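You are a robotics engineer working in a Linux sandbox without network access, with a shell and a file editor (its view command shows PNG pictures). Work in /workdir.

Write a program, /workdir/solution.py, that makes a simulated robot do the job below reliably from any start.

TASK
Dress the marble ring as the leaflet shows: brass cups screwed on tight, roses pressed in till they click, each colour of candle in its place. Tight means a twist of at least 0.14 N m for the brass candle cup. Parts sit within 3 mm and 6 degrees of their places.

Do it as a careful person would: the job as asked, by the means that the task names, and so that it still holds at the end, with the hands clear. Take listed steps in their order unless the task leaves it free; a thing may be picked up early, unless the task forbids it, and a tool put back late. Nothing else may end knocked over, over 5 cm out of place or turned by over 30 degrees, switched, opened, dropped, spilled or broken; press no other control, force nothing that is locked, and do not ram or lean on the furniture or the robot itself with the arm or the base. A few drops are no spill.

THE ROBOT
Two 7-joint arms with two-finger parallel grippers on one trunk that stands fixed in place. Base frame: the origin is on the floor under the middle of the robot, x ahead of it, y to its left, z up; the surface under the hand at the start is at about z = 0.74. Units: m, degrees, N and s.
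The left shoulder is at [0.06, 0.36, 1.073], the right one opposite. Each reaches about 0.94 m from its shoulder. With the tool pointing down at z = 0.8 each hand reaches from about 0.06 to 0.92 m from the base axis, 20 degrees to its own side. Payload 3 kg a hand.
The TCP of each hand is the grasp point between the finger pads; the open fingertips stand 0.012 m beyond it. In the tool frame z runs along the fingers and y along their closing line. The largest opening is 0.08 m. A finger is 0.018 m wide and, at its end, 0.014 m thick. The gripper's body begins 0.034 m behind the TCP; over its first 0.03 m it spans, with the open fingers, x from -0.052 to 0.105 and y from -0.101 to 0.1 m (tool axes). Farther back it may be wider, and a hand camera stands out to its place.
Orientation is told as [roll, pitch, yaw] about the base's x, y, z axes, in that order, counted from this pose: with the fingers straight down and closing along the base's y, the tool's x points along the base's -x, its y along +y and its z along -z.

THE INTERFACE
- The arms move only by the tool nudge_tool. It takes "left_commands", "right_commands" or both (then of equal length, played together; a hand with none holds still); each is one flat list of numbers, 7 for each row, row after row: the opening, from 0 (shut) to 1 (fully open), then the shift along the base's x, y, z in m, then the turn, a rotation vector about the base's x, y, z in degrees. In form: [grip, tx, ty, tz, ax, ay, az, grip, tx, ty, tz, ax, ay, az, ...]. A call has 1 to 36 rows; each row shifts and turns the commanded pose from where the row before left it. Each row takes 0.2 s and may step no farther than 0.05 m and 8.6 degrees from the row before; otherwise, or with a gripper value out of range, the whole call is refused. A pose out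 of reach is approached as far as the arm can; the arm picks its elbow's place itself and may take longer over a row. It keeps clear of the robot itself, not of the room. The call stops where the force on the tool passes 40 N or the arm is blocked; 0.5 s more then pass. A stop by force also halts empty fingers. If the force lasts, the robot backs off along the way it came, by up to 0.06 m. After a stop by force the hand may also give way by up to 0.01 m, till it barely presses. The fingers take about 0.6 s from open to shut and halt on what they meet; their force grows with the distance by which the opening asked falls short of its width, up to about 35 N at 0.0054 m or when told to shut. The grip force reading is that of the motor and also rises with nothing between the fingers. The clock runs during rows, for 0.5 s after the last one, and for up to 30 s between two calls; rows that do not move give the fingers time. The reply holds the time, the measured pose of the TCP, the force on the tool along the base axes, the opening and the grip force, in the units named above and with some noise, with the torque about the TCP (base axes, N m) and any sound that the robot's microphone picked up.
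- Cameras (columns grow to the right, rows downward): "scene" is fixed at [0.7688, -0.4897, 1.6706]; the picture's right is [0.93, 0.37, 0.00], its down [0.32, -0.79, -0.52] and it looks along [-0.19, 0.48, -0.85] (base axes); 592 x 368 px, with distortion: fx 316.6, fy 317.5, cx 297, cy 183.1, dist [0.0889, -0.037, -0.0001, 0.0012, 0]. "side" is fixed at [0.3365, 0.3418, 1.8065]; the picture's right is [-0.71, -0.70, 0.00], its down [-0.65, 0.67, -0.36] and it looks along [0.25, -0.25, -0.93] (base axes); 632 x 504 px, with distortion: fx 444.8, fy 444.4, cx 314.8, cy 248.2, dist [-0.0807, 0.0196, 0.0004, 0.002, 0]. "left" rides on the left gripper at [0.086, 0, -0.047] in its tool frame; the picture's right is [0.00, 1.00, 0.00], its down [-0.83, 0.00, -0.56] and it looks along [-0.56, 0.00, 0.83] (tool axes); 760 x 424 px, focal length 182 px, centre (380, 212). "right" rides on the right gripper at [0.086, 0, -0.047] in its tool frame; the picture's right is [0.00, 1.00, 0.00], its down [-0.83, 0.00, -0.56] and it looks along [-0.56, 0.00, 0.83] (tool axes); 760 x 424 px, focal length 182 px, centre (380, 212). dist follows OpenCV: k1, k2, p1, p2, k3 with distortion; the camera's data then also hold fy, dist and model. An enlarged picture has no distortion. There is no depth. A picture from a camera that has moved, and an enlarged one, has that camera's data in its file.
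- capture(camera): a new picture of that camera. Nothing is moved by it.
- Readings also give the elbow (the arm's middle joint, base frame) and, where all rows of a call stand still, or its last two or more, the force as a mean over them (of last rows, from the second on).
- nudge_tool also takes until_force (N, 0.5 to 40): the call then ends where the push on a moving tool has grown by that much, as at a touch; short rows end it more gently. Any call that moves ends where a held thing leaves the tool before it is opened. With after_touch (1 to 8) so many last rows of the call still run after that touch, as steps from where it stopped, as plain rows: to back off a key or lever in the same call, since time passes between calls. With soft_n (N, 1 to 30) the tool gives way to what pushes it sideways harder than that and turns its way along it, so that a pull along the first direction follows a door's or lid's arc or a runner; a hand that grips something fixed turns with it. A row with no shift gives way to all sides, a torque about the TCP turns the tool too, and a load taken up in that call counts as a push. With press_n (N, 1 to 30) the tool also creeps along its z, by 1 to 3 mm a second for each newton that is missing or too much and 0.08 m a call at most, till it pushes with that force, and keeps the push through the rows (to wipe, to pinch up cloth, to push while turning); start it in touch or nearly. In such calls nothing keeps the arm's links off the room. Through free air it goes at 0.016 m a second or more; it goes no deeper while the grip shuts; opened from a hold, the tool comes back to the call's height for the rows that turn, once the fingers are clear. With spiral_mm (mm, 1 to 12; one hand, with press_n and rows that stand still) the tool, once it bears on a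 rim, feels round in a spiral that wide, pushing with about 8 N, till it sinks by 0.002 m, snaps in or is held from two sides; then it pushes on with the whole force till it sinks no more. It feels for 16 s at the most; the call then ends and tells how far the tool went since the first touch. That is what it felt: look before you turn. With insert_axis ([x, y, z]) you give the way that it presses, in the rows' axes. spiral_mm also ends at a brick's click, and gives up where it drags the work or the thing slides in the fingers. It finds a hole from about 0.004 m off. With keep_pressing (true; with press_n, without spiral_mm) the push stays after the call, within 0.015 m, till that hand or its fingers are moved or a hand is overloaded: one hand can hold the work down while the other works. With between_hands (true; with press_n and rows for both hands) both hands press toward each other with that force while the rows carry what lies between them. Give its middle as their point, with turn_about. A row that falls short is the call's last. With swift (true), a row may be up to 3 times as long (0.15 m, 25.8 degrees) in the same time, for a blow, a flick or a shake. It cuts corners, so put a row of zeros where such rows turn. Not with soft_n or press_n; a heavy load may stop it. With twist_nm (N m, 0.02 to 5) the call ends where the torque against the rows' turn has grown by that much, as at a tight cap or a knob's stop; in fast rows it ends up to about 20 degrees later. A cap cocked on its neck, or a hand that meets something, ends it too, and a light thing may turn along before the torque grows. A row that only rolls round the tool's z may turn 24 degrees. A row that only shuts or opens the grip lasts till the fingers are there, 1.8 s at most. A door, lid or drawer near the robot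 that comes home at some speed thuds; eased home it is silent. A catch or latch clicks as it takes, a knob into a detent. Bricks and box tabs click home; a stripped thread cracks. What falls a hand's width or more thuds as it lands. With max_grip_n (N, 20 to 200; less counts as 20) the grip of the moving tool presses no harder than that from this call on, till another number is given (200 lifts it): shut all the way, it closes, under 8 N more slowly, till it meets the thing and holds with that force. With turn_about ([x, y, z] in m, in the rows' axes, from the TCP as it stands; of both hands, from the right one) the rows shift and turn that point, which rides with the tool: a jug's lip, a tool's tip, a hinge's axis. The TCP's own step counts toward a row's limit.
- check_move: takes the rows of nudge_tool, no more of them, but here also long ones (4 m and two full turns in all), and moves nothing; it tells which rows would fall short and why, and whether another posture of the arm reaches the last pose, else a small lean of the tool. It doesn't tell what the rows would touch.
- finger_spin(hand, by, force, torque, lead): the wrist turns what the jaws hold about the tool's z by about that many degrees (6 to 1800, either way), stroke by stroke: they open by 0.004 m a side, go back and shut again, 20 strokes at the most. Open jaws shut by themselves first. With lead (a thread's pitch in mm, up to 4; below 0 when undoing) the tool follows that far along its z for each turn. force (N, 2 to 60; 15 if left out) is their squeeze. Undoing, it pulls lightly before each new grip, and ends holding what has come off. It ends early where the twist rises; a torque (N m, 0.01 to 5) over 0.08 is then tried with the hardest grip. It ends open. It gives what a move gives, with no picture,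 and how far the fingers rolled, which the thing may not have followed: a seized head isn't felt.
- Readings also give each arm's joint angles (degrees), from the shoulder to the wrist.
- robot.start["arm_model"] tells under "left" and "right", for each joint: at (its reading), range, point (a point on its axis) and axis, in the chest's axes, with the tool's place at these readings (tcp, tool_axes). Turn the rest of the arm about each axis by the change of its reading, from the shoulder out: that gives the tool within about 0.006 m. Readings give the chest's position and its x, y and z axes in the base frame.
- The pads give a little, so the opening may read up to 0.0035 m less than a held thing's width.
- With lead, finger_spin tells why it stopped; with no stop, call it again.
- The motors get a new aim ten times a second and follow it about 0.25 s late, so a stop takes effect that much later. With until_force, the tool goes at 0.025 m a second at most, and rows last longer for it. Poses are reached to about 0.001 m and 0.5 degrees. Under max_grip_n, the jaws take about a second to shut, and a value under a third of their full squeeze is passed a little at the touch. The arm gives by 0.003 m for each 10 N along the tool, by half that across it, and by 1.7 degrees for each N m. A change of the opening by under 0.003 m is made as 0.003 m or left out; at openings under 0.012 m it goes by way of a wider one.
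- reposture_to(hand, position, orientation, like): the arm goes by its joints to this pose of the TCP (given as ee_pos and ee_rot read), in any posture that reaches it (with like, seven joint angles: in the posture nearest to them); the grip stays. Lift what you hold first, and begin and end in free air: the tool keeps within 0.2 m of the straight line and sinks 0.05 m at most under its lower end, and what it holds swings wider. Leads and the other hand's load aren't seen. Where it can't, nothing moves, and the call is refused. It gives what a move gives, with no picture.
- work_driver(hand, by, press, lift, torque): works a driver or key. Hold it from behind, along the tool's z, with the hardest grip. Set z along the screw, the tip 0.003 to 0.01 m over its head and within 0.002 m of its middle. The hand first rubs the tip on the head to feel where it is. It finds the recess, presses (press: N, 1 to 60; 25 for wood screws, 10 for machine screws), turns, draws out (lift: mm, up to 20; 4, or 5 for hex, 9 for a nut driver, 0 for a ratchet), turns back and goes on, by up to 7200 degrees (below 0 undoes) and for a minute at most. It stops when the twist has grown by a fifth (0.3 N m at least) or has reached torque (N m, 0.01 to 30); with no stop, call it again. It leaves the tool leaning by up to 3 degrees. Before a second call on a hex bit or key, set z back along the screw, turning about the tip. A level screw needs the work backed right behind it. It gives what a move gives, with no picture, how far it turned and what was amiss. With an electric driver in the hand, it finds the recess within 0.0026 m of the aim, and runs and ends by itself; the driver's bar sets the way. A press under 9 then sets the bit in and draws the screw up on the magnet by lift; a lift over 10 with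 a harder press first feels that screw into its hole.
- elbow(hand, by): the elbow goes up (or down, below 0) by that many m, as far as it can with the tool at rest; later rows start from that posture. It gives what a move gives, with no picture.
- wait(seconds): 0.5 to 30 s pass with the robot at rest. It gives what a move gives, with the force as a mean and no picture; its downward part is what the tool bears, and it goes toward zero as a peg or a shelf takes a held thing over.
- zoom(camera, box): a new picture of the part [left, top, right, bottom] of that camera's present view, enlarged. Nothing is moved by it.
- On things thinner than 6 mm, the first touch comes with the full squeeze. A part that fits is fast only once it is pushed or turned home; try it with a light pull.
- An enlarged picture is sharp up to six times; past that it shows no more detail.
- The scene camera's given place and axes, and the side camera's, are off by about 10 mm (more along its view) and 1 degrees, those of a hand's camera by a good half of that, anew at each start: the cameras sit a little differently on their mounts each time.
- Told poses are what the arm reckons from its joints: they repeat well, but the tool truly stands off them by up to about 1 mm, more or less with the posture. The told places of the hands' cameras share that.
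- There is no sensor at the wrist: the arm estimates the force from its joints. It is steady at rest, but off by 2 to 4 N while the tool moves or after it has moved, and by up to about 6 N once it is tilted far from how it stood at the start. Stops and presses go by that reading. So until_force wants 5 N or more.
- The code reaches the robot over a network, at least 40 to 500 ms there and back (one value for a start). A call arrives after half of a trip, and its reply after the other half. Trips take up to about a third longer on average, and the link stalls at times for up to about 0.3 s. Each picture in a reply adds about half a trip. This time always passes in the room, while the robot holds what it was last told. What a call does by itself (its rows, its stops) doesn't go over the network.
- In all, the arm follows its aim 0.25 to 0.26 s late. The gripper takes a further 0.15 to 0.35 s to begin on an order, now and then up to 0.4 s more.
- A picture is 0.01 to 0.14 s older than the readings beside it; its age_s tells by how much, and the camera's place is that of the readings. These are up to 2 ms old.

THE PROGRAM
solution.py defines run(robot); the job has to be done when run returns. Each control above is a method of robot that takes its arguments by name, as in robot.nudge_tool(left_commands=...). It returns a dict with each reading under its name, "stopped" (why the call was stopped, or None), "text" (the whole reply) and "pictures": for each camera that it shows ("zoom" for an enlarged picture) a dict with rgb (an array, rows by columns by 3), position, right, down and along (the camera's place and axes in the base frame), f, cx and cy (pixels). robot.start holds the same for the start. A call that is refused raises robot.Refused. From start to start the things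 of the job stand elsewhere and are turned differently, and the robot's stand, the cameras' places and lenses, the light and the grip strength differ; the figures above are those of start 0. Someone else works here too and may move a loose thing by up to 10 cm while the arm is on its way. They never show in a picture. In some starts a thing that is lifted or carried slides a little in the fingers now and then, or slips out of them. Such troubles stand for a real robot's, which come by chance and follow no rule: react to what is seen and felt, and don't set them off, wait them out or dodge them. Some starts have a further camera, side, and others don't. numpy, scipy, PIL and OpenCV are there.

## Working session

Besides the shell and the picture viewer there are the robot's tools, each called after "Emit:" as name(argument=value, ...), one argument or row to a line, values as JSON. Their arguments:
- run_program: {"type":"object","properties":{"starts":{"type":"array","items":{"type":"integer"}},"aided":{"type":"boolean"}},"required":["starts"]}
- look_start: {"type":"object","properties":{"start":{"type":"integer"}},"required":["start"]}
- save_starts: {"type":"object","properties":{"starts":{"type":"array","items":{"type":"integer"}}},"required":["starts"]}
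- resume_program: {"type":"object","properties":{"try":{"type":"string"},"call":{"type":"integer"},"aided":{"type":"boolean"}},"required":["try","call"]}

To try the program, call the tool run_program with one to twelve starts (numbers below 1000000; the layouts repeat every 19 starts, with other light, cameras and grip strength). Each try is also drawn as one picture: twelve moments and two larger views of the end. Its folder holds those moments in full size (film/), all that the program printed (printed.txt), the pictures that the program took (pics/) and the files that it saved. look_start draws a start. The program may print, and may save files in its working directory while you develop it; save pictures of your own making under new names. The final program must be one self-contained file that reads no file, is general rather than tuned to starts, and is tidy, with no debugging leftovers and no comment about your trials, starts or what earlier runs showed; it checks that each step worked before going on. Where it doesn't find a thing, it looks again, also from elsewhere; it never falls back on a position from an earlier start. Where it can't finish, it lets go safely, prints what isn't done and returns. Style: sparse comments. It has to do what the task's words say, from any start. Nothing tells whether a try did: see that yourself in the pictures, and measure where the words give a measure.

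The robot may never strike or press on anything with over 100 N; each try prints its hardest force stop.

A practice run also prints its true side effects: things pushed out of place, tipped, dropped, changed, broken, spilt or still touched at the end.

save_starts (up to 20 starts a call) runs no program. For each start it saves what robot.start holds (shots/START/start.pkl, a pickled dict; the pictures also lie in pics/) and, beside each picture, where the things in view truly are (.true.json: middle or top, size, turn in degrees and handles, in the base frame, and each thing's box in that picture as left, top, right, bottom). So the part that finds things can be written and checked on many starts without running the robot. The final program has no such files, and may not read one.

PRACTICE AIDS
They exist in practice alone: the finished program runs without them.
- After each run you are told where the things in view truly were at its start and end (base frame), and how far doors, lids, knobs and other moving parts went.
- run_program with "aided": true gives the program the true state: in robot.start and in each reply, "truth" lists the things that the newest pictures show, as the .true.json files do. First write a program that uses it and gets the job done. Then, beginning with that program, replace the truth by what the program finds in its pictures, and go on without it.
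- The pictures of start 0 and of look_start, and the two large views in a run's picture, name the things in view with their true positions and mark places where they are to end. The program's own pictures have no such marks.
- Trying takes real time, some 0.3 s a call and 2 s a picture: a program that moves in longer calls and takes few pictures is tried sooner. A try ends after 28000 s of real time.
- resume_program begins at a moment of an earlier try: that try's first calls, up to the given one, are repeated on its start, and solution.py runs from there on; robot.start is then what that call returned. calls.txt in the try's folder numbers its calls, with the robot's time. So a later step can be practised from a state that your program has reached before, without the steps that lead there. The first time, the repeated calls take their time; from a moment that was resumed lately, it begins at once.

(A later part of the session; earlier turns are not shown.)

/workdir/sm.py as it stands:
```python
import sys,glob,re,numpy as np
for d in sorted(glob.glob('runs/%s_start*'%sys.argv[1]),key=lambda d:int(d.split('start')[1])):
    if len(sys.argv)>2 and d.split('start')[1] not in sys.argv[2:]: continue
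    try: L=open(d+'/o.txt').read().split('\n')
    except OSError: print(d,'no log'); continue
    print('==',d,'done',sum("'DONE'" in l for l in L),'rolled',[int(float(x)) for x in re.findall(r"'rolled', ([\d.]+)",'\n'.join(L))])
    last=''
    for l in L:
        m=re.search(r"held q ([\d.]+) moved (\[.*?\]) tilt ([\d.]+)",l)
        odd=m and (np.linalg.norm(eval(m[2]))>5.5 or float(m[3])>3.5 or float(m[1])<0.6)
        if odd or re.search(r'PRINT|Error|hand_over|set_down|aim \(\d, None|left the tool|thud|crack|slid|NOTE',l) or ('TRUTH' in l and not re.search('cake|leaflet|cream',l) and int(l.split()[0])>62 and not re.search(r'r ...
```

```bash
cd /workdir; python sm.py 018 | grep -v "no rose can" | cut -c1-170; for s in 11 12; do grep -B4 -A2 "passed\|40 N\|blocked" runs/018_start$s/o.txt | cut -c1-210; done
```

```text
== runs/018_start2 done 12 rolled [1073, 1087, 1076, 1074]
484 1045 PRINT The ring is dressed.
== runs/018_start11 done 12 rolled [1072, 1073, 1063, 1098]
287  814 fit rose held q 0.91 moved [2.8, 0.4, -0.2] tilt 4.1 ('err', [1.6, 0.8, -1.0], 1)
342  904 fit rose held q 0.97 moved [-3.5, 0.8, -0.5] tilt 3.6 ('err', [-2.0, 0.5, -1.2], 0)
492 1134 PRINT The ring is dressed.
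== runs/018_start12 done 12 rolled [1098, 1072, 1099, 1104]
 77  124 fit cup held q 0.92 moved [0.7, -1.1, -1.3] tilt 4.5 ('err', [-0.3, -1.3, -1.9], 0)
118  282 TRUTH brass candle cup [0.493, -0.055, 0.755] 0 148.0
119  282 PRINT Setback: the cup is not where it was.
154  343 NOTE any cup q 0.97 guess [492.0, -55.0, 755.0] tilt 0 fit tilt 0 to 0 ('err', [-0.8, -0.6, -1.3], 0)
283  712 fit cup held q 0.90 moved [-0.2, 0.1, -1.0] tilt 3.6 ('err', [1.2, 0.4, -1.6], 0)
421  999 fit rose held q 0.83 moved [3.9, 0.7, -1.0] tilt 4.2 ('err', [3.0, 0.1, -1.6], 1)
448 1051 fit green candle held q 0.92 moved [5.5, 0.4, -2.3] tilt 2.1 ('err', [1.3, -0.4, -3.0], 1)
535 1156 PRINT The ring is dressed.
== runs/018_start13 done 12 rolled [1101, 1099, 1076, 1106]
474 1042 PRINT The ring is dressed.
== runs/018_start14 done 12 rolled [1075, 1098, 1101, 1084]
285  834 fit rose held q 0.89 moved [4.1, -0.4, -0.9] tilt 5.0 ('err', [2.0, -0.5, -1.1], 1)
345  926 fit rose held q 0.86 moved [3.5, 0.1, 0.0] tilt 4.1 ('err', [1.5, 0.3, -0.0], 0)
376  974 fit rose held q 0.98 moved [0.6, -4.8, -1.4] tilt 5.0 ('err', [0.4, -2.0, -1.4], 0)
490 1135 PRINT The ring is dressed.
== runs/018_start15 done 12 rolled [1075, 1073, 1074, 1102]
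125  303 fit cup held q 0.83 moved [1.9, -0.4, -1.5] tilt 4.7 ('err', [0.9, -0.2, -1.4], 0)
479 1140 PRINT The ring is dressed.
== runs/018_start16 done 12 rolled [1073, 1075, 1119, 1072]
233  671 fit cup held q 0.88 moved [1.1, 0.9, -1.6] tilt 4.0 ('err', [2.0, 0.7, -0.9], 0)
330 1020 TRUTH pink wax rose [0.643, 0.18, 0.758] 140 130.0
331 1020 PRINT Setback: the rose is not where it was.
368 1099 NOTE any rose q 0.93 guess [641.0, 184.0, 765.0] tilt 0 fit tilt 140 to 100 ('err', [-1.3, 1.2, -1.4], 140)
381 1120 fit rose held q 0.82 moved [4.9, -0.5, -0.7] tilt 6.2 ('err', [2.3, -0.4, -0.3], 0)
414 1175 fit rose held q 0.89 moved [1.5, -7.2, -1.3] tilt 7.3 ('err', [0.6, -3.8, -1.5], 0)
445 1239 fit rose held q 0.90 moved [-3.6, 1.0, -1.4] tilt 3.8 ('err', [-2.0, 0.4, -0.6], 0)
478 1306 set_down ([431.0, 2.0, 758.0], 72)
484 1314 NOTE any rose q 0.99 guess [431.0, 2.0, 758.0] tilt 72 fit tilt 89 to 160 ('err', [-1.1, 0.7, -1.1], 90)
499 1348 set_down ([436.0, -2.0, 757.0], 64)
505 1357 NOTE any rose q 0.99 guess [436.0, -2.0, 757.0] tilt 64 fit tilt 48 to 88 ('err', [0.1, 1.2, -0.8], 50)
519 1382 fit rose held q 0.77 moved [0.2, 6.9, 1.0] tilt 8.7 ('err', [0.6, 4.7, -1.1], 3)
632 1562 PRINT The ring is dressed.
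== runs/018_start17 done 12 rolled [1075, 1079, 1090, 1098]
286  866 fit rose held q 0.93 moved [5.6, -0.0, -1.0] tilt 6.7 ('err', [2.0, 0.4, -1.5], 0)
312  909 fit rose held q 0.93 moved [0.4, -5.6, -1.2] tilt 5.1 ('err', [-0.1, -2.4, -2.1], 1)
324  927 PRINT Setback: the rose did not click.
361 1007 NOTE any rose q 0.99 guess [612.0, 40.0, 772.0] tilt 0 fit tilt 0 to 0 ('err', [-0.3, 0.0, -0.1], 0)
375 1028 fit rose held q 0.96 moved [1.2, -3.8, -0.9] tilt 3.6 ('err', [0.3, -1.5, -1.6], 0)
403 1072 fit rose held q 0.77 moved [4.4, 0.6, -1.2] tilt 4.2 ('err', [2.0, 0.3, -1.8], 1)
548 1311 PRINT The ring is dressed.
== runs/018_start18 done 7 rolled [1098, 1073, 1103, 1090]
209  592 PRINT Setback: no cup can be reached.
247  664 PRINT Setback: the cup is not where it was.
282  726 NOTE any cup q 0.93 guess [809.0, 228.0, 755.0] tilt 0 fit tilt 0 to 0 ('err', [-0.7, -0.2, -1.1], 0)
282  726 PRINT Setback: no cup can be reached.
370  982 TRUTH pink wax rose [0.462, 0.316, 0.752] 50 -34.0
371  982 PRINT Setback: the rose is not where it was.
406 1044 NOTE any rose q 1.00 guess [458.0, 313.0, 765.0] tilt 0 fit tilt 131 to 45 ('err', [-6.1, -4.7, 5.2], 50)
423 1066 fit rose held q 0.86 moved [6.7, -0.4, -1.1] tilt 7.6 ('err', [2.4, 0.9, -2.3], 1)
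434 1098 PRINT Setback: the rose did not click.
471 1167 NOTE any rose q 0.94 guess [585.0, 7.0, 777.0] tilt 0 fit tilt 50 to -11 ('err', [0.1, -0.4, -1.3], 51)
513 1242 fit rose held q 0.94 moved [0.2, -4.7, -1.4] tilt 5.1 ('err', [-0.4, -2.0, -1.8], 0)
544 1299 fit rose held q 0.93 moved [-0.4, -5.2, -0.8] tilt 5.4 ('err', [-0.7, -2.5, -1.2], 0)
576 1377 set_down ([473.0, 140.0, 757.0], 56)
582 1385 NOTE any rose q 0.97 guess [473.0, 140.0, 757.0] tilt 56 fit tilt 150 to 20 ('err', [-2.8, -0.8, -2.6], 180)
930 2051 PRINT Not done: 1 x rose.
930 2051 PRINT Not done: 1 x purple candle.
930 2051 PRINT Not done: 1 x green candle.
930 2051 PRINT Not done: 1 x yellow candle.
930 2051 PRINT Not done: 1 x red candle.
318  862 insert 0
320  871 hover right c0.1 [509.0, -60.0, 798.0] yaw -1 lean 0 span 0
321  871 fit rose  q 0.99 moved [0.9, -0.8, 0.0] tilt 0.0 ('err', [1.0, -0.8, -1.0], 0)
324  876    nudge r {'until_force': 5} [509.6, -60.7, 799.6] [0.1, -0.3, -1.3] F [-1.0, -1.1, -0.9] o 0.0  stopped in row 12 (right hand): the force on the tool changed by as mu 
325  878    nudge r {'press_n': 20} [509.5, -61.2, 798.6] [0.1, -0.1, -1.3] F [-0.9, -2.4, -1.9] o 0.0101  stopped in row 3 (right hand): the force on the tool passed its limit  ['heard: snap', 'stops so far: 1
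326  879    nudge r {} [509.8, -60.8, 837.8] [0.1, -0.2, -1.3] F [-1.6, 1.2, -2.3] o 0.0   ['stops so far: 1, the hardest at 40 N']
326  879 press ('DONE', 0)
326  879 plan ('right c0.4 [384.0, 77.0, 767.0] yaw -2 lean 0 span 0', 'rose', 2)
327  883    nudge r {} [384.1, 77.8, 856.1] [-0.2, -0.1, -1.4] F [0.3, 0.7, 0.0] o 0.0475   ['stops so far: 1, the hardest at 40 N']
328  884    nudge r {} [384.1, 76.8, 857.6] [0.3, 0.0, -1.9] F [0.1, 1.3, -1.2] o 0.0475   ['stops so far: 1, the hardest at 40 N']
329  885    nudge r {} [384.0, 77.8, 857.9] [-0.2, -0.1, -1.3] F [-0.8, 1.6, -0.1] o 0.0475   ['stops so far: 1, the hardest at 40 N']
329  885 hover right c0.4 [384.0, 77.0, 767.0] yaw -2 lean 0 span 0
330  885 fit rose  q 0.96 moved [-0.3, -0.7, 0.0] tilt 0.0 ('err', [-0.2, -0.4, 0.0], 0)
331  888    nudge r {'until_force': 8} [384.2, 76.6, 792.1] [-0.1, -0.1, -1.3] F [-0.7, -0.3, -0.5] o 0.0475   ['stops so far: 1, the hardest at 40 N']
332  888 fit rose  q 0.98 moved [0.4, -0.2, 0.0] tilt 0.0 ('err', [0.2, -0.6, 0.0], 0)
333  891    nudge r {'until_force': 8} [384.2, 76.3, 766.6] [0.3, 0.0, -1.3] F [-0.4, 2.6, -0.5] o 0.0475   ['stops so far: 1, the hardest at 40 N']
334  891 fit rose  q 0.97 moved [-0.9, -0.1, 0.0] tilt 0.0 ('err', [-0.7, -0.7, 0.0], 0)
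335  892    nudge r {} [382.8, 76.4, 767.9] [-0.2, -0.1, -1.3] F [0.3, 2.8, -1.3] o 0.0475   ['stops so far: 1, the hardest at 40 N']
336  893    nudge r {} [384.0, 76.3, 766.4] [-0.2, -0.1, -1.8] F [-1.4, 2.6, -1.2] o 0.0475   ['stops so far: 1, the hardest at 40 N']
337  895    nudge r {} [383.6, 76.4, 766.4] [0.1, 0.0, -1.8] F [-0.3, 1.8, -0.9] o 0.0294   ['stops so far: 1, the hardest at 40 N']
338  896    nudge r {} [383.6, 76.2, 781.3] [0.1, 0.0, -1.8] F [-0.9, 1.9, -1.9] o 0.0294   ['stops so far: 1, the hardest at 40 N']
338  896 pick ([0.3, 0.0, 26.4], 0.0294)
339  903    nudge r {} [587.8, -137.8, 836.7] [-0.3, 0.2, 162.7] F [1.1, -0.7, -0.4] o 0.0294   ['stops so far: 1, the hardest at 40 N']
340  904    nudge r {} [587.3, -137.9, 835.7] [0.2, 0.0, 163.2] F [1.2, 0.5, -1.2] o 0.0294   ['stops so far: 1, the hardest at 40 N']
340  904 hover right c1.2 [587.0, -138.0, 780.0] yaw 163 lean -0 span 0
341  904 aim (2, [-0.4, -0.7, 0.0])
342  904 fit rose held q 0.97 moved [-3.5, 0.8, -0.5] tilt 3.6 ('err', [-2.0, 0.5, -1.2], 0)
343  906    nudge r {} [587.2, -138.4, 795.8] [0.1, 0.1, 162.7] F [-1.1, 0.3, -1.3] o 0.0294   ['stops so far: 1, the hardest at 40 N']
344  907    nudge r {} [589.2, -140.0, 795.7] [-0.4, -0.1, 162.7] F [-0.9, 0.1, -1.1] o 0.0294   ['stops so far: 1, the hardest at 40 N']
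345  908    nudge r {} [587.8, -139.0, 795.8] [0.1, 0.1, 162.7] F [-0.9, -0.8, -1.7] o 0.0294   ['stops so far: 1, the hardest at 40 N']
346  910    nudge r {'until_force': 6} [588.1, -138.7, 787.5] [0.1, 0.1, 162.7] F [0.0, -0.6, -2.0] o 0.0294  stopped in row 7 (right hand): the force on the tool changed by as muc ['stops so far: 1, the hardes
347  915    nudge r {'press_n': 8, 'spiral_mm': 4, 'insert_axis': [0.0, 0.0, -1.0]} [585.3, -139.5, 779.5] [-0.3, 0.7, 162.8] F [-1.5, -0.5, 0.8] o 0.0294  stopped in row 5 (right hand): it sank and bears again
348  916    nudge r {} [585.3, -139.6, 779.5] [-0.3, 0.7, 162.7] F [-0.4, -1.1, -0.9] o 0.0473   ['stops so far: 1, the hardest at 40 N']
349  918    nudge r {} [585.7, -140.0, 834.3] [-0.3, 0.7, 162.8] F [-0.8, -0.1, -1.7] o 0.0473   ['stops so far: 1, the hardest at 40 N']
349  918 insert 2
350  924    nudge r {} [585.9, -137.6, 837.5] [0.4, -0.2, -17.2] F [-0.4, 0.1, -2.5] o 0.0   ['stops so far: 1, the hardest at 40 N']
351  925    nudge r {} [587.0, -137.5, 837.6] [-0.3, 0.1, -17.2] F [-0.6, 0.1, -1.8] o 0.0   ['stops so far: 1, the hardest at 40 N']
352  926    nudge r {} [587.0, -138.5, 837.5] [0.2, 0.3, -17.2] F [-0.1, 0.3, -1.5] o 0.0   ['stops so far: 1, the hardest at 40 N']
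352  926 hover right c0.1 [587.0, -138.0, 798.0] yaw -17 lean 0 span 0
353  926 fit rose  q 0.92 moved [-1.6, -2.0, 0.0] tilt 0.0 ('err', [0.4, -1.1, -1.0], 0)
354  927    nudge r {} [585.5, -139.5, 817.9] [-0.1, -0.3, -17.2] F [-1.1, 0.8, -1.0] o 0.0   ['stops so far: 1, the hardest at 40 N']
355  928    nudge r {} [585.6, -140.6, 817.9] [0.2, 0.3, -17.2] F [-1.2, 1.2, -1.5] o 0.0   ['stops so far: 1, the hardest at 40 N']
356  931    nudge r {'until_force': 5} [585.2, -140.0, 799.6] [0.1, 0.1, -17.2] F [-1.8, -0.4, -0.3] o 0.0  stopped in row 12 (right hand): the force on the tool changed by as mu ['stops so far: 1, the hardest 
357  934    nudge r {'press_n': 20} [585.5, -139.9, 798.2] [0.2, 0.1, -17.2] F [-9.5, 0.9, 21.1] o 0.0   ['heard: snap', 'stops so far: 1, the hardest at 40 N']
358  935    nudge r {} [584.3, -141.0, 830.1] [-0.3, 0.0, -17.2] F [-1.1, 1.4, -2.4] o 0.0   ['stops so far: 1, the hardest at 40 N']
358  935 press ('DONE', 2)
358  935 plan ('left c0.0 [493.0, 289.0, 767.0] yaw 1 lean 0 span 0', 'rose', 4)
359  939    nudge r {} [350.3, -449.4, 1049.4] [0.2, -0.2, 0.1] F [0.0, 1.4, -1.3] o 0.0   ['stops so far: 1, the hardest at 40 N']
360  942    nudge l {} [492.8, 288.7, 856.6] [0.1, 0.2, 0.5] F [1.1, 0.3, 0.1] o 0.0475   ['stops so far: 1, the hardest at 40 N']
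361  943    nudge l {} [493.9, 289.8, 857.9] [0.1, 0.1, 1.1] F [0.3, 0.7, -1.0] o 0.0475   ['stops so far: 1, the hardest at 40 N']
362  944    nudge l {} [494.1, 289.9, 856.7] [0.2, -0.5, 0.6] F [-0.2, 0.7, -0.3] o 0.0475   ['stops so far: 1, the hardest at 40 N']
362  944 hover left c0.0 [493.0, 289.0, 767.0] yaw 1 lean 0 span 0
363  944 fit rose  q 0.96 moved [0.2, -0.9, 0.0] tilt 0.0 ('err', [-0.5, 0.6, 0.0], 0)
364  948    nudge l {'until_force': 8} [493.6, 289.1, 793.3] [-0.3, -0.5, 0.6] F [1.5, 0.3, 1.2] o 0.0475   ['stops so far: 1, the hardest at 40 N']
365  948 fit rose  q 0.98 moved [0.3, -0.2, 0.0] tilt 0.0 ('err', [-0.3, 0.4, 0.0], 0)
366  950    nudge l {'until_force': 8} [493.8, 288.2, 766.4] [0.2, -0.4, 0.6] F [0.2, 0.0, 0.0] o 0.0475   ['stops so far: 1, the hardest at 40 N']
367  950 fit rose  q 0.97 moved [-0.3, 0.1, 0.0] tilt 0.0 ('err', [-0.6, 0.5, 0.0], 0)
368  951    nudge l {} [492.7, 287.8, 766.9] [-0.4, 0.0, 0.6] F [0.9, -0.2, 0.0] o 0.0475   ['stops so far: 1, the hardest at 40 N']
369  952    nudge l {} [494.0, 288.9, 766.8] [0.1, 0.1, 1.1] F [0.1, -0.1, -0.8] o 0.0475   ['stops so far: 1, the hardest at 40 N']
370  954    nudge l {} [493.9, 289.0, 766.7] [0.1, 0.1, 1.1] F [0.1, -0.1, -0.9] o 0.0294   ['stops so far: 1, the hardest at 40 N']
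371  955    nudge l {} [493.7, 289.4, 782.3] [0.1, 0.1, 1.0] F [1.4, -0.4, -1.1] o 0.0294   ['stops so far: 1, the hardest at 40 N']
371  955 pick ([0.5, 0.0, 26.7], 0.0294)
372  961    nudge l {} [665.6, -61.5, 836.2] [-0.1, -0.1, -114.8] F [1.4, 0.3, -0.6] o 0.0294   ['stops so far: 1, the hardest at 40 N']
373  962    nudge l {} [665.4, -59.8, 836.5] [0.4, 0.1, -114.7] F [1.7, -1.3, -0.4] o 0.0294   ['stops so far: 1, the hardest at 40 N']
374  963    nudge l {} [664.4, -59.9, 835.1] [-0.4, 0.3, -114.7] F [2.2, -0.5, -1.0] o 0.0294   ['stops so far: 1, the hardest at 40 N']
374  963 hover left c3.6 [665.0, -60.0, 780.0] yaw -115 lean 0 span 0
375  963 aim (4, [-0.9, -1.1, 0.0])
376  963 fit rose held q 0.86 moved [0.1, -0.3, -0.1] tilt 0.7 ('err', [0.7, 0.6, -0.7], 0)
377  965    nudge l {} [664.3, -62.3, 796.3] [0.4, 0.2, -115.2] F [0.8, 0.8, -0.5] o 0.0294   ['stops so far: 1, the hardest at 40 N']
378  966    nudge l {} [663.1, -62.4, 795.1] [-0.1, -0.1, -114.7] F [1.5, 0.1, -0.5] o 0.0294   ['stops so far: 1, the hardest at 40 N']
379  966    nudge l {} [664.0, -61.4, 796.4] [-0.1, -0.1, -114.7] F [1.7, -0.2, -1.1] o 0.0294   ['stops so far: 1, the hardest at 40 N']
380  970    nudge l {'until_force': 6} [664.2, -62.0, 779.8] [-0.1, -0.1, -114.7] F [1.6, 0.8, -0.8] o 0.0294  stopped in row 12 (left hand): the force on the tool changed by as muc ['stops so far: 1, the harde
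381  971    nudge l {} [664.2, -62.0, 779.8] [-0.1, -0.1, -114.7] F [1.8, 0.7, -0.9] o 0.0475   ['stops so far: 1, the hardest at 40 N']
382  972    nudge l {} [663.4, -62.2, 833.9] [-0.1, -0.1, -114.7] F [1.9, 0.6, 0.3] o 0.0475   ['stops so far: 1, the hardest at 40 N']
382  972 insert 4
383  978    nudge l {} [351.0, 450.0, 1050.5] [-0.1, 0.0, 0.1] F [0.6, 0.0, -0.2] o 0.0475   ['stops so far: 1, the hardest at 40 N']
384  982    nudge r {} [664.6, -60.8, 839.0] [-0.2, 0.4, -3.5] F [0.8, 0.0, -0.7] o 0.0   ['stops so far: 1, the hardest at 40 N']
385  983    nudge r {} [666.4, -60.8, 837.9] [-0.2, -0.1, -4.0] F [0.4, 1.1, -0.8] o 0.0   ['stops so far: 1, the hardest at 40 N']
386  984    nudge r {} [664.8, -60.1, 837.9] [0.3, 0.0, -3.5] F [1.3, 1.3, -0.9] o 0.0   ['stops so far: 1, the hardest at 40 N']
386  984 hover right c0.1 [665.0, -60.0, 798.0] yaw -4 lean 0 span 0
387  984 fit rose  q 0.94 moved [0.3, -2.4, 0.0] tilt 0.0 ('err', [1.3, -0.6, -1.0], 0)
388  985    nudge r {} [664.9, -62.0, 818.4] [-0.1, -0.1, -3.5] F [0.5, 2.4, -0.5] o 0.0   ['stops so far: 1, the hardest at 40 N']
389  986    nudge r {} [665.1, -63.0, 818.2] [-0.1, -0.1, -4.0] F [-0.6, 2.0, 0.0] o 0.0   ['stops so far: 1, the hardest at 40 N']
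390  989    nudge r {'until_force': 5} [665.1, -63.1, 799.7] [-0.2, -0.1, -4.0] F [0.5, 0.6, -0.2] o 0.0  stopped in row 12 (right hand): the force on the tool changed by as mu ['stops so far: 1, the hardest at
391  992    nudge r {'press_n': 20} [665.2, -62.5, 798.4] [-0.1, 0.0, -4.0] F [-7.4, -3.4, 20.7] o 0.0   ['heard: snap', 'stops so far: 1, the hardest at 40 N']
392  993    nudge r {} [665.2, -63.0, 827.9] [0.3, 0.1, -4.0] F [-0.6, 0.1, -1.3] o 0.0   ['stops so far: 1, the hardest at 40 N']
392  993 press ('DONE', 4)
< truncated lines 156-359 >
....1, 0.0, 25.7] F [1.4, 1.2, 0.1] o 0.0   ['stops so far: 1, the hardest at 40 N']
432 1026    nudge r {} [632.9, -142.9, 817.5] [-0.4, 0.2, 26.2] F [0.9, 0.8, -0.2] o 0.0   ['stops so far: 1, the hardest at 40 N']
433 1029    nudge r {'until_force': 5} [633.4, -143.6, 799.5] [0.1, 0.1, 26.2] F [1.3, 1.3, -0.3] o 0.0  stopped in row 11 (right hand): the force on the tool changed by as mu ['stops so far: 1, the hardest at 
434 1032    nudge r {'press_n': 20} [634.1, -142.9, 798.0] [0.0, -0.1, 26.2] F [-4.5, -0.1, 20.5] o 0.0   ['heard: snap', 'stops so far: 1, the hardest at 40 N']
435 1033    nudge r {} [631.1, -143.7, 828.0] [0.1, 0.0, 26.2] F [1.6, 0.3, 0.1] o 0.0   ['stops so far: 1, the hardest at 40 N']
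435 1033 press ('DONE', 2)
435 1033 plan ('right c0.1 [635.0, -407.0, 837.0] yaw -25 lean 0 span 0', 'green candle', 3)
436 1037    nudge r {} [635.0, -407.2, 926.9] [0.2, -0.1, -24.5] F [2.8, 1.0, 0.4] o 0.0379   ['stops so far: 1, the hardest at 40 N']
436 1037 hover right c0.1 [635.0, -407.0, 837.0] yaw -25 lean 0 span 0
437 1037 fit green candle  q 0.77 moved [-1.2, 1.0, 0.0] tilt 0.0 ('err', [-2.1, -0.2, 0.1], 0)
438 1040    nudge r {'until_force': 8} [634.2, -406.2, 881.7] [-0.1, 0.2, -25.0] F [2.0, 2.7, 0.3] o 0.0379   ['stops so far: 1, the hardest at 40 N']
439 1040 fit green candle  q 0.83 moved [-0.5, 0.1, 0.0] tilt 0.0 ('err', [-2.6, -0.1, 0.1], 0)
440 1043    nudge r {'until_force': 8} [633.2, -406.0, 836.8] [-0.1, 0.3, -25.0] F [2.5, 1.0, 1.2] o 0.0379   ['stops so far: 1, the hardest at 40 N']
441 1043 fit green candle  q 0.72 moved [-0.3, -0.1, 0.0] tilt 0.0 ('err', [-2.8, -0.2, 0.1], 0)
442 1044    nudge r {} [633.2, -406.1, 836.9] [-0.1, 0.2, -25.0] F [2.5, 1.0, 1.1] o 0.0203   ['stops so far: 1, the hardest at 40 N']
443 1046    nudge r {} [633.0, -406.3, 874.6] [-0.1, 0.2, -25.0] F [2.0, 2.8, 0.0] o 0.0203   ['stops so far: 1, the hardest at 40 N']
443 1046 pick ([-0.3, 0.0, 87.3], 0.0203)
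444 1049    nudge r {} [689.3, -118.2, 925.1] [0.2, -0.1, 1.0] F [3.1, 1.4, 1.9] o 0.0203   ['stops so far: 1, the hardest at 40 N']
445 1050    nudge r {} [689.4, -119.7, 925.0] [0.0, 0.5, 1.0] F [2.9, 2.1, 1.1] o 0.0203   ['stops so far: 1, the hardest at 40 N']
446 1051    nudge r {} [689.0, -118.8, 926.1] [0.2, 0.0, 1.0] F [2.4, 1.5, 1.4] o 0.0203   ['stops so far: 1, the hardest at 40 N']
446 1051 hover right c0.0 [689.0, -119.0, 863.0] yaw 1 lean 0 span 0
447 1051 fit cup  q 0.84 moved [-2.0, -1.8, 0.0] tilt 0.0 ('err', [-0.9, -0.9, -0.4], 0)
447 1051 aim (3, [-2.0, -1.8, 0.0])
448 1051 fit green candle held q 0.92 moved [5.5, 0.4, -2.3] tilt 2.1 ('err', [1.3, -0.4, -3.0], 1)
449 1052    nudge r {} [683.0, -119.6, 888.5] [-0.4, -0.1, 1.0] F [0.6, -0.4, 0.5] o 0.0203   ['stops so far: 1, the hardest at 40 N']
450 1053    nudge r {} [682.5, -121.1, 888.2] [0.1, 0.5, 1.0] F [2.8, 0.0, 0.0] o 0.0203   ['stops so far: 1, the hardest at 40 N']
451 1054    nudge r {} [683.2, -119.9, 888.3] [0.1, 0.5, 1.0] F [3.0, 0.1, 0.4] o 0.0203   ['stops so far: 1, the hardest at 40 N']
452 1058    nudge r {'until_force': 6} [683.7, -120.8, 862.8] [0.0, -0.1, 1.0] F [3.3, 1.2, 2.2] o 0.0201  stopped in row 15 (right hand): the force on the tool changed by as mu ['stops so far: 1, the hardest a
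453 1059    nudge r {} [682.5, -119.7, 863.0] [-0.1, 0.1, 0.9] F [3.4, 1.4, -0.4] o 0.0381   ['stops so far: 1, the hardest at 40 N']
454 1060    nudge r {} [682.3, -120.3, 916.9] [-0.1, 0.2, 0.9] F [0.3, 0.4, 0.8] o 0.0381   ['stops so far: 1, the hardest at 40 N']
454 1060 insert 3
455 1062    nudge r {} [541.8, -46.9, 1037.0] [0.0, -0.1, -0.2] F [1.9, 0.7, 0.1] o 0.0381   ['stops so far: 1, the hardest at 40 N']
456 1062 fit green candle  q 0.98 moved [-4.7, -0.6, 0.0] tilt 0.0 ('err', [-2.7, 0.3, -0.9], 0)
456 1062 inspect_candles ('DONE', 9)
456 1062 plan ('right c0.1 [619.0, -297.0, 857.0] yaw -44 lean 0 span 0', 'purple candle', 1)
457 1065    nudge r {} [618.7, -296.3, 947.8] [0.2, 0.2, -43.4] F [2.2, -0.7, 1.4] o 0.0381   ['stops so far: 1, the hardest at 40 N']
458 1066    nudge r {} [619.0, -296.8, 945.6] [0.1, 0.1, -43.2] F [0.8, 0.5, -1.0] o 0.0381   ['stops so far: 1, the hardest at 40 N']
459 1066    nudge r {} [619.1, -296.7, 946.6] [-0.1, -0.3, -43.7] F [0.7, 0.8, -1.3] o 0.0381   ['stops so far: 1, the hardest at 40 N']
459 1066 hover right c0.1 [619.0, -297.0, 857.0] yaw -44 lean 0 span 0
460 1066 fit purple candle  q 0.91 moved [-1.5, 1.7, 0.0] tilt 0.0 ('err', [-2.5, 0.2, 0.1], 0)
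461 1069    nudge r {'until_force': 8} [617.2, -294.8, 902.2] [-0.2, -0.3, -43.7] F [2.4, 1.5, -0.7] o 0.0381   ['stops so far: 1, the hardest at 40 N']
462 1069 fit purple candle  q 0.92 moved [-0.6, 0.3, 0.0] tilt 0.0 ('err', [-3.1, 0.5, 0.1], 0)
463 1072    nudge r {'until_force': 8} [617.1, -294.3, 856.1] [-0.1, -0.3, -43.7] F [2.5, 0.0, 3.2] o 0.0381   ['stops so far: 1, the hardest at 40 N']
464 1072 fit purple candle  q 0.70 moved [1.9, -1.6, 0.0] tilt 0.0 ('err', [-1.2, -1.0, 0.1], 0)
465 1073    nudge r {} [619.3, -295.7, 856.5] [0.2, 0.1, -43.7] F [2.5, 0.3, 1.1] o 0.0381   ['stops so far: 1, the hardest at 40 N']
466 1074    nudge r {} [618.4, -296.8, 856.3] [0.1, 0.1, -43.7] F [2.6, -1.0, 1.2] o 0.0381   ['stops so far: 1, the hardest at 40 N']
467 1075    nudge r {} [618.4, -296.3, 856.3] [0.1, 0.1, -43.2] F [2.0, -1.3, 1.5] o 0.0199   ['stops so far: 1, the hardest at 40 N']
468 1077    nudge r {} [618.1, -296.5, 894.3] [0.1, 0.1, -43.2] F [2.5, 1.8, -0.3] o 0.0199   ['stops so far: 1, the hardest at 40 N']
468 1077 pick ([-0.3, 0.0, 106.7], 0.0199)
469 1080    nudge r {} [579.5, -118.2, 945.5] [-0.2, 0.0, -0.6] F [2.3, 0.7, -0.5] o 0.0199   ['stops so far: 1, the hardest at 40 N']
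470 1081    nudge r {} [578.5, -119.5, 945.4] [-0.2, 0.1, -0.1] F [3.5, 1.6, -1.1] o 0.0199   ['stops so far: 1, the hardest at 40 N']
471 1082    nudge r {} [578.5, -118.8, 945.1] [0.3, 0.2, 0.4] F [2.8, 2.3, -0.1] o 0.0199   ['stops so far: 1, the hardest at 40 N']
471 1082 hover right c0.0 [579.0, -119.0, 883.0] yaw -0 lean 0 span 0
472 1082 fit cup  q 0.74 moved [-1.8, -1.0, 0.0] tilt 0.0 ('err', [-1.1, -0.9, -0.4], 0)
472 1082 aim (1, [-1.8, -1.0, 0.0])
473 1082 fit purple candle held q 0.92 moved [0.1, 0.5, -1.9] tilt 0.9 ('err', [-0.1, -0.8, -3.0], 1)
474 1083    nudge r {} [577.2, -119.4, 907.9] [-0.2, 0.0, -0.1] F [2.6, 1.3, 0.3] o 0.0199   ['stops so far: 1, the hardest at 40 N']
475 1084    nudge r {} [576.2, -119.6, 906.5] [-0.2, 0.0, -0.1] F [3.5, 0.1, -0.7] o 0.0199   ['stops so far: 1, the hardest at 40 N']
476 1085    nudge r {} [576.3, -120.6, 907.5] [0.3, 0.1, -0.1] F [4.2, -0.4, 0.1] o 0.0199   ['stops so far: 1, the hardest at 40 N']
477 1088    nudge r {'until_force': 6} [576.5, -119.2, 882.1] [0.0, 0.1, -0.1] F [1.1, -0.5, 1.5] o 0.0199  stopped in row 15 (right hand): the force on the tool changed by as mu ['stops so far: 1, the hardest 
478 1089    nudge r {} [576.5, -119.2, 882.0] [0.0, 0.1, -0.1] F [1.1, 0.0, 1.6] o 0.0379   ['stops so far: 1, the hardest at 40 N']
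479 1091    nudge r {} [576.0, -118.8, 937.0] [0.0, 0.1, -0.1] F [2.4, 1.0, 0.3] o 0.0379   ['stops so far: 1, the hardest at 40 N']
479 1091 insert 1
480 1092    nudge r {} [541.9, -47.1, 1037.1] [-0.1, 0.1, -0.2] F [3.6, 0.3, -1.5] o 0.0379   ['stops so far: 1, the hardest at 40 N']
481 1092 fit purple candle  q 0.98 moved [-3.3, 0.2, 0.0] tilt 0.0 ('err', [-2.6, 0.2, -0.9], 0)
482 1092 fit green candle  q 0.98 moved [-4.9, -0.7, 0.0] tilt 0.0 ('err', [-2.9, 0.2, -0.9], 0)
482 1092 inspect_candles ('DONE', 10)
482 1092 plan ('right c0.0 [612.0, -241.0, 817.0] yaw -18 lean 0 span 0', 'yellow candle', 5)
483 1095    nudge r {} [611.9, -241.5, 907.4] [0.1, -0.1, -17.8] F [0.9, 0.6, 0.2] o 0.0379   ['stops so far: 1, the hardest at 40 N']
484 1096    nudge r {} [611.6, -241.3, 906.0] [0.1, -0.1, -17.7] F [1.2, 0.9, -1.0] o 0.0379   ['stops so far: 1, the hardest at 40 N']
485 1097    nudge r {} [611.6, -241.3, 906.1] [0.1, -0.1, -17.8] F [1.1, 0.9, -1.1] o 0.0379   ['stops so far: 1, the hardest at 40 N']
485 1097 hover right c0.0 [612.0, -241.0, 817.0] yaw -18 lean 0 span 0
486 1097 fit yellow candle  q 0.78 moved [-2.3, 0.9, 0.0] tilt 0.0 ('err', [-2.7, -0.5, 0.1], 0)
487 1099    nudge r {'until_force': 8} [609.0, -240.2, 862.0] [-0.1, 0.2, -18.1] F [0.8, 0.4, 0.8] o 0.0379   ['stops so far: 1, the hardest at 40 N']
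488 1099 fit yellow candle  q 0.88 moved [-0.9, 0.1, 0.0] tilt 0.0 ('err', [-3.5, -0.4, 0.1], 0)
489 1102    nudge r {'until_force': 8} [607.4, -240.6, 816.9] [-0.1, 0.2, -18.1] F [0.8, -0.2, 1.0] o 0.0379   ['stops so far: 1, the hardest at 40 N']
490 1102 fit yellow candle  q 0.66 moved [0.1, 0.0, 0.0] tilt 0.0 ('err', [-3.5, -0.3, 0.1], 0)
491 1103    nudge r {} [608.5, -239.4, 817.2] [-0.1, 0.2, -17.6] F [1.3, 0.0, 2.0] o 0.0379   ['stops so far: 1, the hardest at 40 N']
492 1104    nudge r {} [608.7, -240.9, 816.2] [0.2, -0.3, -18.1] F [1.8, -0.5, 2.2] o 0.0379   ['stops so far: 1, the hardest at 40 N']
493 1105    nudge r {} [608.7, -240.9, 816.1] [0.2, -0.3, -18.1] F [1.9, -0.4, 2.0] o 0.0203   ['stops so far: 1, the hardest at 40 N']
494 1107    nudge r {} [608.6, -241.1, 852.9] [0.1, -0.2, -18.1] F [3.6, 1.1, 0.9] o 0.0203   ['stops so far: 1, the hardest at 40 N']
494 1107 pick ([0.7, 0.0, 66.5], 0.0203)
495 1110    nudge r {} [689.5, -8.6, 906.0] [-0.3, -0.2, 34.0] F [2.0, 0.0, 1.4] o 0.0203   ['stops so far: 1, the hardest at 40 N']
495 1110 hover right c0.1 [689.0, -9.0, 843.0] yaw 34 lean -0 span 0
496 1110 fit cup  q 0.84 moved [-1.2, -1.9, 0.0] tilt 0.0 ('err', [-0.0, -0.7, -0.4], 0)
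496 1110 aim (5, [-1.2, -1.9, 0.0])
497 1110 fit yellow candle held q 0.91 moved [2.0, 1.9, -2.2] tilt 0.9 ('err', [0.9, -0.7, -3.2], 1)
498 1112    nudge r {} [685.1, -12.1, 867.6] [0.2, -0.4, 34.4] F [1.9, 0.8, 0.5] o 0.0203   ['stops so far: 1, the hardest at 40 N']
499 1112    nudge r {} [686.4, -11.8, 867.5] [0.2, -0.4, 34.4] F [1.5, 0.2, 0.7] o 0.0203   ['stops so far: 1, the hardest at 40 N']
500 1113    nudge r {} [686.4, -11.6, 867.5] [-0.3, -0.2, 34.0] F [0.2, -0.2, 0.6] o 0.0203   ['stops so far: 1, the hardest at 40 N']
501 1117    nudge r {'until_force': 6} [686.1, -11.6, 842.0] [0.2, -0.3, 33.9] F [2.6, 1.7, 2.2] o 0.0203  stopped in row 15 (right hand): the force on the tool changed by as mu ['stops so far: 1, the hardest a
502 1118    nudge r {} [686.0, -11.6, 842.0] [0.2, -0.4, 34.0] F [2.4, 1.6, 1.6] o 0.0382   ['stops so far: 1, the hardest at 40 N']
503 1119    nudge r {} [685.4, -11.9, 896.7] [-0.2, -0.1, 33.9] F [2.2, 1.5, -0.2] o 0.0382   ['stops so far: 1, the hardest at 40 N']
503 1119 insert 5
504 1121    nudge r {} [541.1, -46.3, 1035.6] [0.4, -0.4, 0.0] F [1.5, -1.7, 1.2] o 0.0382   ['stops so far: 1, the hardest at 40 N']
505 1121 fit purple candle  q 0.97 moved [-3.4, 0.3, 0.0] tilt 0.0 ('err', [-2.7, 0.4, -0.9], 0)
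506 1121 fit yellow candle  q 0.93 moved [-4.5, -1.9, 0.0] tilt 0.0 ('err', [-3.3, -0.7, -0.9], 0)
507 1121 fit green candle  q 0.98 moved [-4.7, -0.6, 0.0] tilt 0.0 ('err', [-2.6, 0.3, -0.9], 0)
507 1121 inspect_candles ('DONE', 11)
507 1121 plan ('right c0.1 [707.0, -220.0, 787.0] yaw -33 lean 0 span 0', 'red candle', 7)
508 1125    nudge r {} [707.5, -220.3, 878.4] [0.0, 0.2, -32.9] F [1.7, 3.1, 0.5] o 0.0382   ['stops so far: 1, the hardest at 40 N']
509 1126    nudge r {} [707.3, -219.7, 875.8] [-0.1, 0.3, -32.9] F [1.0, 3.7, 0.0] o 0.0382   ['stops so far: 1, the hardest at 40 N']
510 1126    nudge r {} [706.4, -219.7, 877.3] [-0.4, -0.1, -32.4] F [2.6, 2.2, -0.3] o 0.0382   ['stops so far: 1, the hardest at 40 N']
510 1126 hover right c0.1 [707.0, -220.0, 787.0] yaw -33 lean 0 span 0
511 1126 fit red candle  q 0.68 moved [-2.1, 0.6, 0.0] tilt 0.0 ('err', [-2.2, 0.7, 0.1], 0)
512 1129    nudge r {'until_force': 8} [704.3, -220.4, 830.5] [0.2, -0.1, -32.4] F [1.7, 1.1, 1.9] o 0.0382   ['stops so far: 1, the hardest at 40 N']
513 1129 fit red candle  q 0.73 moved [-0.9, -0.0, 0.0] tilt 0.0 ('err', [-3.1, 0.7, 0.1], 0)
514 1132    nudge r {'until_force': 8} [704.6, -219.4, 787.2] [0.3, -0.1, -32.4] F [2.0, 1.3, 3.0] o 0.0382   ['stops so far: 1, the hardest at 40 N']
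515 1132 fit red candle  q 0.69 moved [1.9, -0.8, 0.0] tilt 0.0 ('err', [-1.3, -0.1, 0.1], 0)
516 1133    nudge r {} [705.4, -219.4, 786.5] [-0.4, -0.1, -32.9] F [2.7, 2.1, 0.2] o 0.0382   ['stops so far: 1, the hardest at 40 N']
517 1134    nudge r {} [705.6, -220.7, 786.3] [0.3, -0.1, -32.9] F [2.8, 1.9, 0.8] o 0.0382   ['stops so far: 1, the hardest at 40 N']
518 1135    nudge r {} [705.6, -221.0, 786.3] [0.3, -0.1, -32.9] F [2.8, 2.0, 0.9] o 0.0201   ['stops so far: 1, the hardest at 40 N']
519 1136    nudge r {} [705.4, -220.1, 801.9] [-0.4, -0.1, -32.9] F [2.5, 2.0, -0.3] o 0.0201   ['stops so far: 1, the hardest at 40 N']
519 1136 pick ([0.5, 0.0, 46.7], 0.0201)
520 1140    nudge r {} [579.4, -8.6, 885.1] [0.3, 0.0, -35.6] F [2.4, 0.7, 1.4] o 0.0201   ['stops so far: 1, the hardest at 40 N']
521 1141    nudge r {} [578.5, -8.9, 886.2] [0.2, 0.0, -36.1] F [3.3, 0.0, 0.8] o 0.0201   ['stops so far: 1, the hardest at 40 N']
522 1141    nudge r {} [578.6, -9.1, 885.1] [-0.1, -0.4, -36.1] F [2.0, 0.8, 0.1] o 0.0201   ['stops so far: 1, the hardest at 40 N']
522 1141 hover right c0.1 [579.0, -9.0, 823.0] yaw -36 lean -0 span 0
523 1141 fit cup  q 0.84 moved [-1.9, -1.1, 0.0] tilt 0.0 ('err', [-1.0, -0.7, -0.4], 0)
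523 1141 aim (7, [-1.9, -1.1, 0.0])
524 1141 fit red candle held q 0.93 moved [1.1, -0.8, -2.1] tilt 1.0 ('err', [0.0, -1.3, -3.2], 1)
525 1143    nudge r {} [577.1, -8.2, 847.7] [-0.4, -0.1, -35.6] F [1.4, 0.4, 0.6] o 0.0201   ['stops so far: 1, the hardest at 40 N']
526 1144    nudge r {} [576.2, -8.7, 847.1] [0.2, 0.0, -36.1] F [0.4, -0.2, 0.7] o 0.0201   ['stops so far: 1, the hardest at 40 N']
527 1148    nudge r {'until_force': 6} [576.5, -9.0, 822.0] [0.3, 0.0, -36.1] F [0.3, -1.0, 0.9] o 0.0199  stopped in row 15 (right hand): the force on the tool changed by as mu ['stops so far: 1, the hardest a
528 1149    nudge r {} [576.6, -9.0, 822.0] [-0.1, 0.3, -36.1] F [0.5, -0.7, 0.9] o 0.0379   ['stops so far: 1, the hardest at 40 N']
529 1150    nudge r {} [576.6, -8.9, 876.4] [0.0, 0.3, -36.1] F [4.2, 0.3, 0.1] o 0.0379   ['stops so far: 1, the hardest at 40 N']
529 1150 insert 7
530 1152    nudge r {} [541.4, -47.0, 1037.0] [0.3, -0.3, 0.4] F [1.4, 1.8, 1.8] o 0.0379   ['stops so far: 1, the hardest at 40 N']
531 1152 fit purple candle  q 0.98 moved [-3.0, 0.1, 0.0] tilt 0.0 ('err', [-2.3, 0.1, -0.9], 0)
532 1152 fit red candle  q 0.97 moved [-3.0, -1.1, 0.0] tilt 0.0 ('err', [-1.1, -0.7, -0.9], 0)
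533 1152 fit yellow candle  q 0.92 moved [-4.3, -1.9, 0.0] tilt 0.0 ('err', [-3.1, -0.7, -0.9], 0)
534 1152 fit green candle  q 0.97 moved [-4.6, -0.8, 0.0] tilt 0.0 ('err', [-2.5, 0.1, -0.9], 0)
534 1152 inspect_candles ('DONE', 12)
535 1156    nudge r {} [349.2, -449.3, 1049.9] [0.0, -0.1, -0.1] F [2.5, 1.5, -0.2] o 0.0379   ['stops so far: 1, the hardest at 40 N']
535 1156 PRINT The ring is dressed.
```

```bash
cd /workdir && grep "take_survey\|plan\|TROUBLE" runs/018_start18/o.txt | cut -c1-330 | head -32
```

```text
 57   93 take_survey [('cup', [435.0, -185.0, 740.0], 0), ('cup', [548.0, 198.0, 740.0], 0), ('cup', [550.0, -288.0, 740.0], 0), ('cup', [809.0, 228.0, 740.0], 0), ('yell', [668.0, -228.0, 750.0], 0), ('rose', [512.0, 367.0, 740.0], 0), ('rose', [536.0, 128.0, 740.0], 0), ('rose', [698.0, 102.0, 740.0], 0), ('rose', [761.0, 277.
 60  105 plan ('right c0.0 [435.0, -185.0, 760.0] yaw 0 lean 0 span 0', 'cup', 1)
113  272 plan ('right c0.0 [550.0, -288.0, 760.0] yaw -2 lean 0 span 0', 'cup', 5)
160  427 plan ('left c0.2 [548.0, 198.0, 760.0] yaw 37 lean 0 span 0', 'cup', 7)
209  592 plan TROUBLE no cup can be reached
239  649 take_survey [('cup', [809.0, 228.0, 740.0], 0), ('yell', [668.0, -228.0, 750.0], 0), ('rose', [512.0, 367.0, 740.0], 0), ('rose', [536.0, 128.0, 740.0], 0), ('rose', [698.0, 102.0, 740.0], 0), ('rose', [761.0, 277.0, 740.0], 0), ('red ', [766.0, -370.0, 740.0], 0), ('gree', [644.0, -394.0, 750.0], 0), ('purp', [660.0, -
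239  649 plan ('left c6.9 [809.0, 228.0, 760.0] yaw -45 lean -15 span 0', 'cup', 3)
247  664 pick TROUBLE the cup is not where it was
282  726 take_survey [('cup', [809.0, 228.0, 739.0], 0), ('yell', [668.0, -228.0, 750.0], 0), ('rose', [512.0, 367.0, 740.0], 0), ('rose', [536.0, 128.0, 740.0], 0), ('rose', [698.0, 102.0, 740.0], 0), ('rose', [761.0, 277.0, 740.0], 0), ('red ', [766.0, -370.0, 740.0], 0), ('gree', [644.0, -394.0, 750.0], 0), ('purp', [660.0, -
282  726 plan TROUBLE no cup can be reached
312  783 take_survey [('cup', [809.0, 228.0, 739.0], 0), ('yell', [668.0, -228.0, 750.0], 0), ('rose', [512.0, 367.0, 740.0], 0), ('rose', [536.0, 128.0, 740.0], 0), ('rose', [698.0, 102.0, 740.0], 0), ('rose', [761.0, 277.0, 740.0], 0), ('red ', [766.0, -370.0, 740.0], 0), ('gree', [644.0, -394.0, 750.0], 0), ('purp', [660.0, -
312  783 plan ('left c9.0 [809.0, 228.0, 759.0] yaw -50 lean -15 span 0', 'cup', 3)
367  974 plan ('left c0.0 [512.0, 367.0, 767.0] yaw 1 lean 0 span 0', 'rose', 6)
371  982 pick TROUBLE the rose is not where it was
406 1044 take_survey [('yell', [668.0, -228.0, 750.0], 0), ('rose', [447.0, 302.0, 768.0], 131), ('rose', [536.0, 128.0, 740.0], 0), ('rose', [698.0, 102.0, 740.0], 0), ('rose', [761.0, 277.0, 740.0], 0), ('red ', [766.0, -370.0, 740.0], 0), ('gree', [644.0, -394.0, 750.0], 0), ('purp', [660.0, -283.0, 750.0], 0)]
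406 1044 plan ('left c0.0 [536.0, 128.0, 767.0] yaw -1 lean 0 span 0', 'rose', 6)
434 1098 press TROUBLE the rose did not click
471 1167 take_survey [('yell', [668.0, -228.0, 750.0], 0), ('rose', [447.0, 302.0, 768.0], 131), ('rose', [698.0, 102.0, 740.0], 0), ('rose', [761.0, 277.0, 740.0], 0), ('rose', [568.0, 11.0, 764.0], 50), ('red ', [766.0, -370.0, 740.0], 0), ('gree', [644.0, -394.0, 750.0], 0), ('purp', [660.0, -283.0, 750.0], 0)]
471 1167 plan ('right c1.0 [589.0, 7.0, 781.0] yaw 170 lean 0 span 0', 'rose', 6)
500 1219 plan ('left c0.1 [761.0, 277.0, 767.0] yaw -22 lean 0 span 0', 'rose', 0)
528 1274 plan ('left c0.1 [698.0, 102.0, 767.0] yaw 8 lean 0 span 0', 'rose', 4)
560 1345 plan ('left c8.4 [461.0, 317.0, 758.0] yaw 44 lean 48 span 0', 'rose', None)
582 1385 plan TROUBLE no rose can be reached
610 1438 take_survey [('yell', [668.0, -228.0, 750.0], 0), ('rose', [445.0, 135.0, 769.0], 150), ('red ', [766.0, -370.0, 740.0], 0), ('gree', [644.0, -394.0, 750.0], 0), ('purp', [660.0, -283.0, 750.0], 0)]
610 1438 plan TROUBLE no rose can be reached
639 1490 take_survey [('yell', [668.0, -228.0, 750.0], 0), ('rose', [445.0, 135.0, 769.0], 150), ('red ', [766.0, -370.0, 740.0], 0), ('gree', [644.0, -394.0, 750.0], 0), ('purp', [660.0, -283.0, 750.0], 0)]
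639 1490 plan TROUBLE no rose can be reached
668 1548 take_survey [('yell', [668.0, -228.0, 750.0], 0), ('rose', [445.0, 135.0, 769.0], 150), ('red ', [766.0, -370.0, 740.0], 0), ('gree', [644.0, -394.0, 750.0], 0), ('purp', [660.0, -283.0, 750.0], 0)]
668 1548 plan TROUBLE no rose can be reached
697 1606 take_survey [('yell', [668.0, -228.0, 750.0], 0), ('rose', [445.0, 135.0, 769.0], 150), ('red ', [766.0, -370.0, 740.0], 0), ('gree', [644.0, -394.0, 750.0], 0), ('purp', [660.0, -283.0, 750.0], 0)]
697 1606 plan TROUBLE no rose can be reached
726 1662 take_survey [('yell', [668.0, -228.0, 750.0], 0), ('rose', [445.0, 135.0, 769.0], 150), ('red ', [766.0, -370.0, 740.0], 0), ('gree', [644.0, -394.0, 750.0], 0), ('purp', [660.0, -283.0, 750.0], 0)]
```

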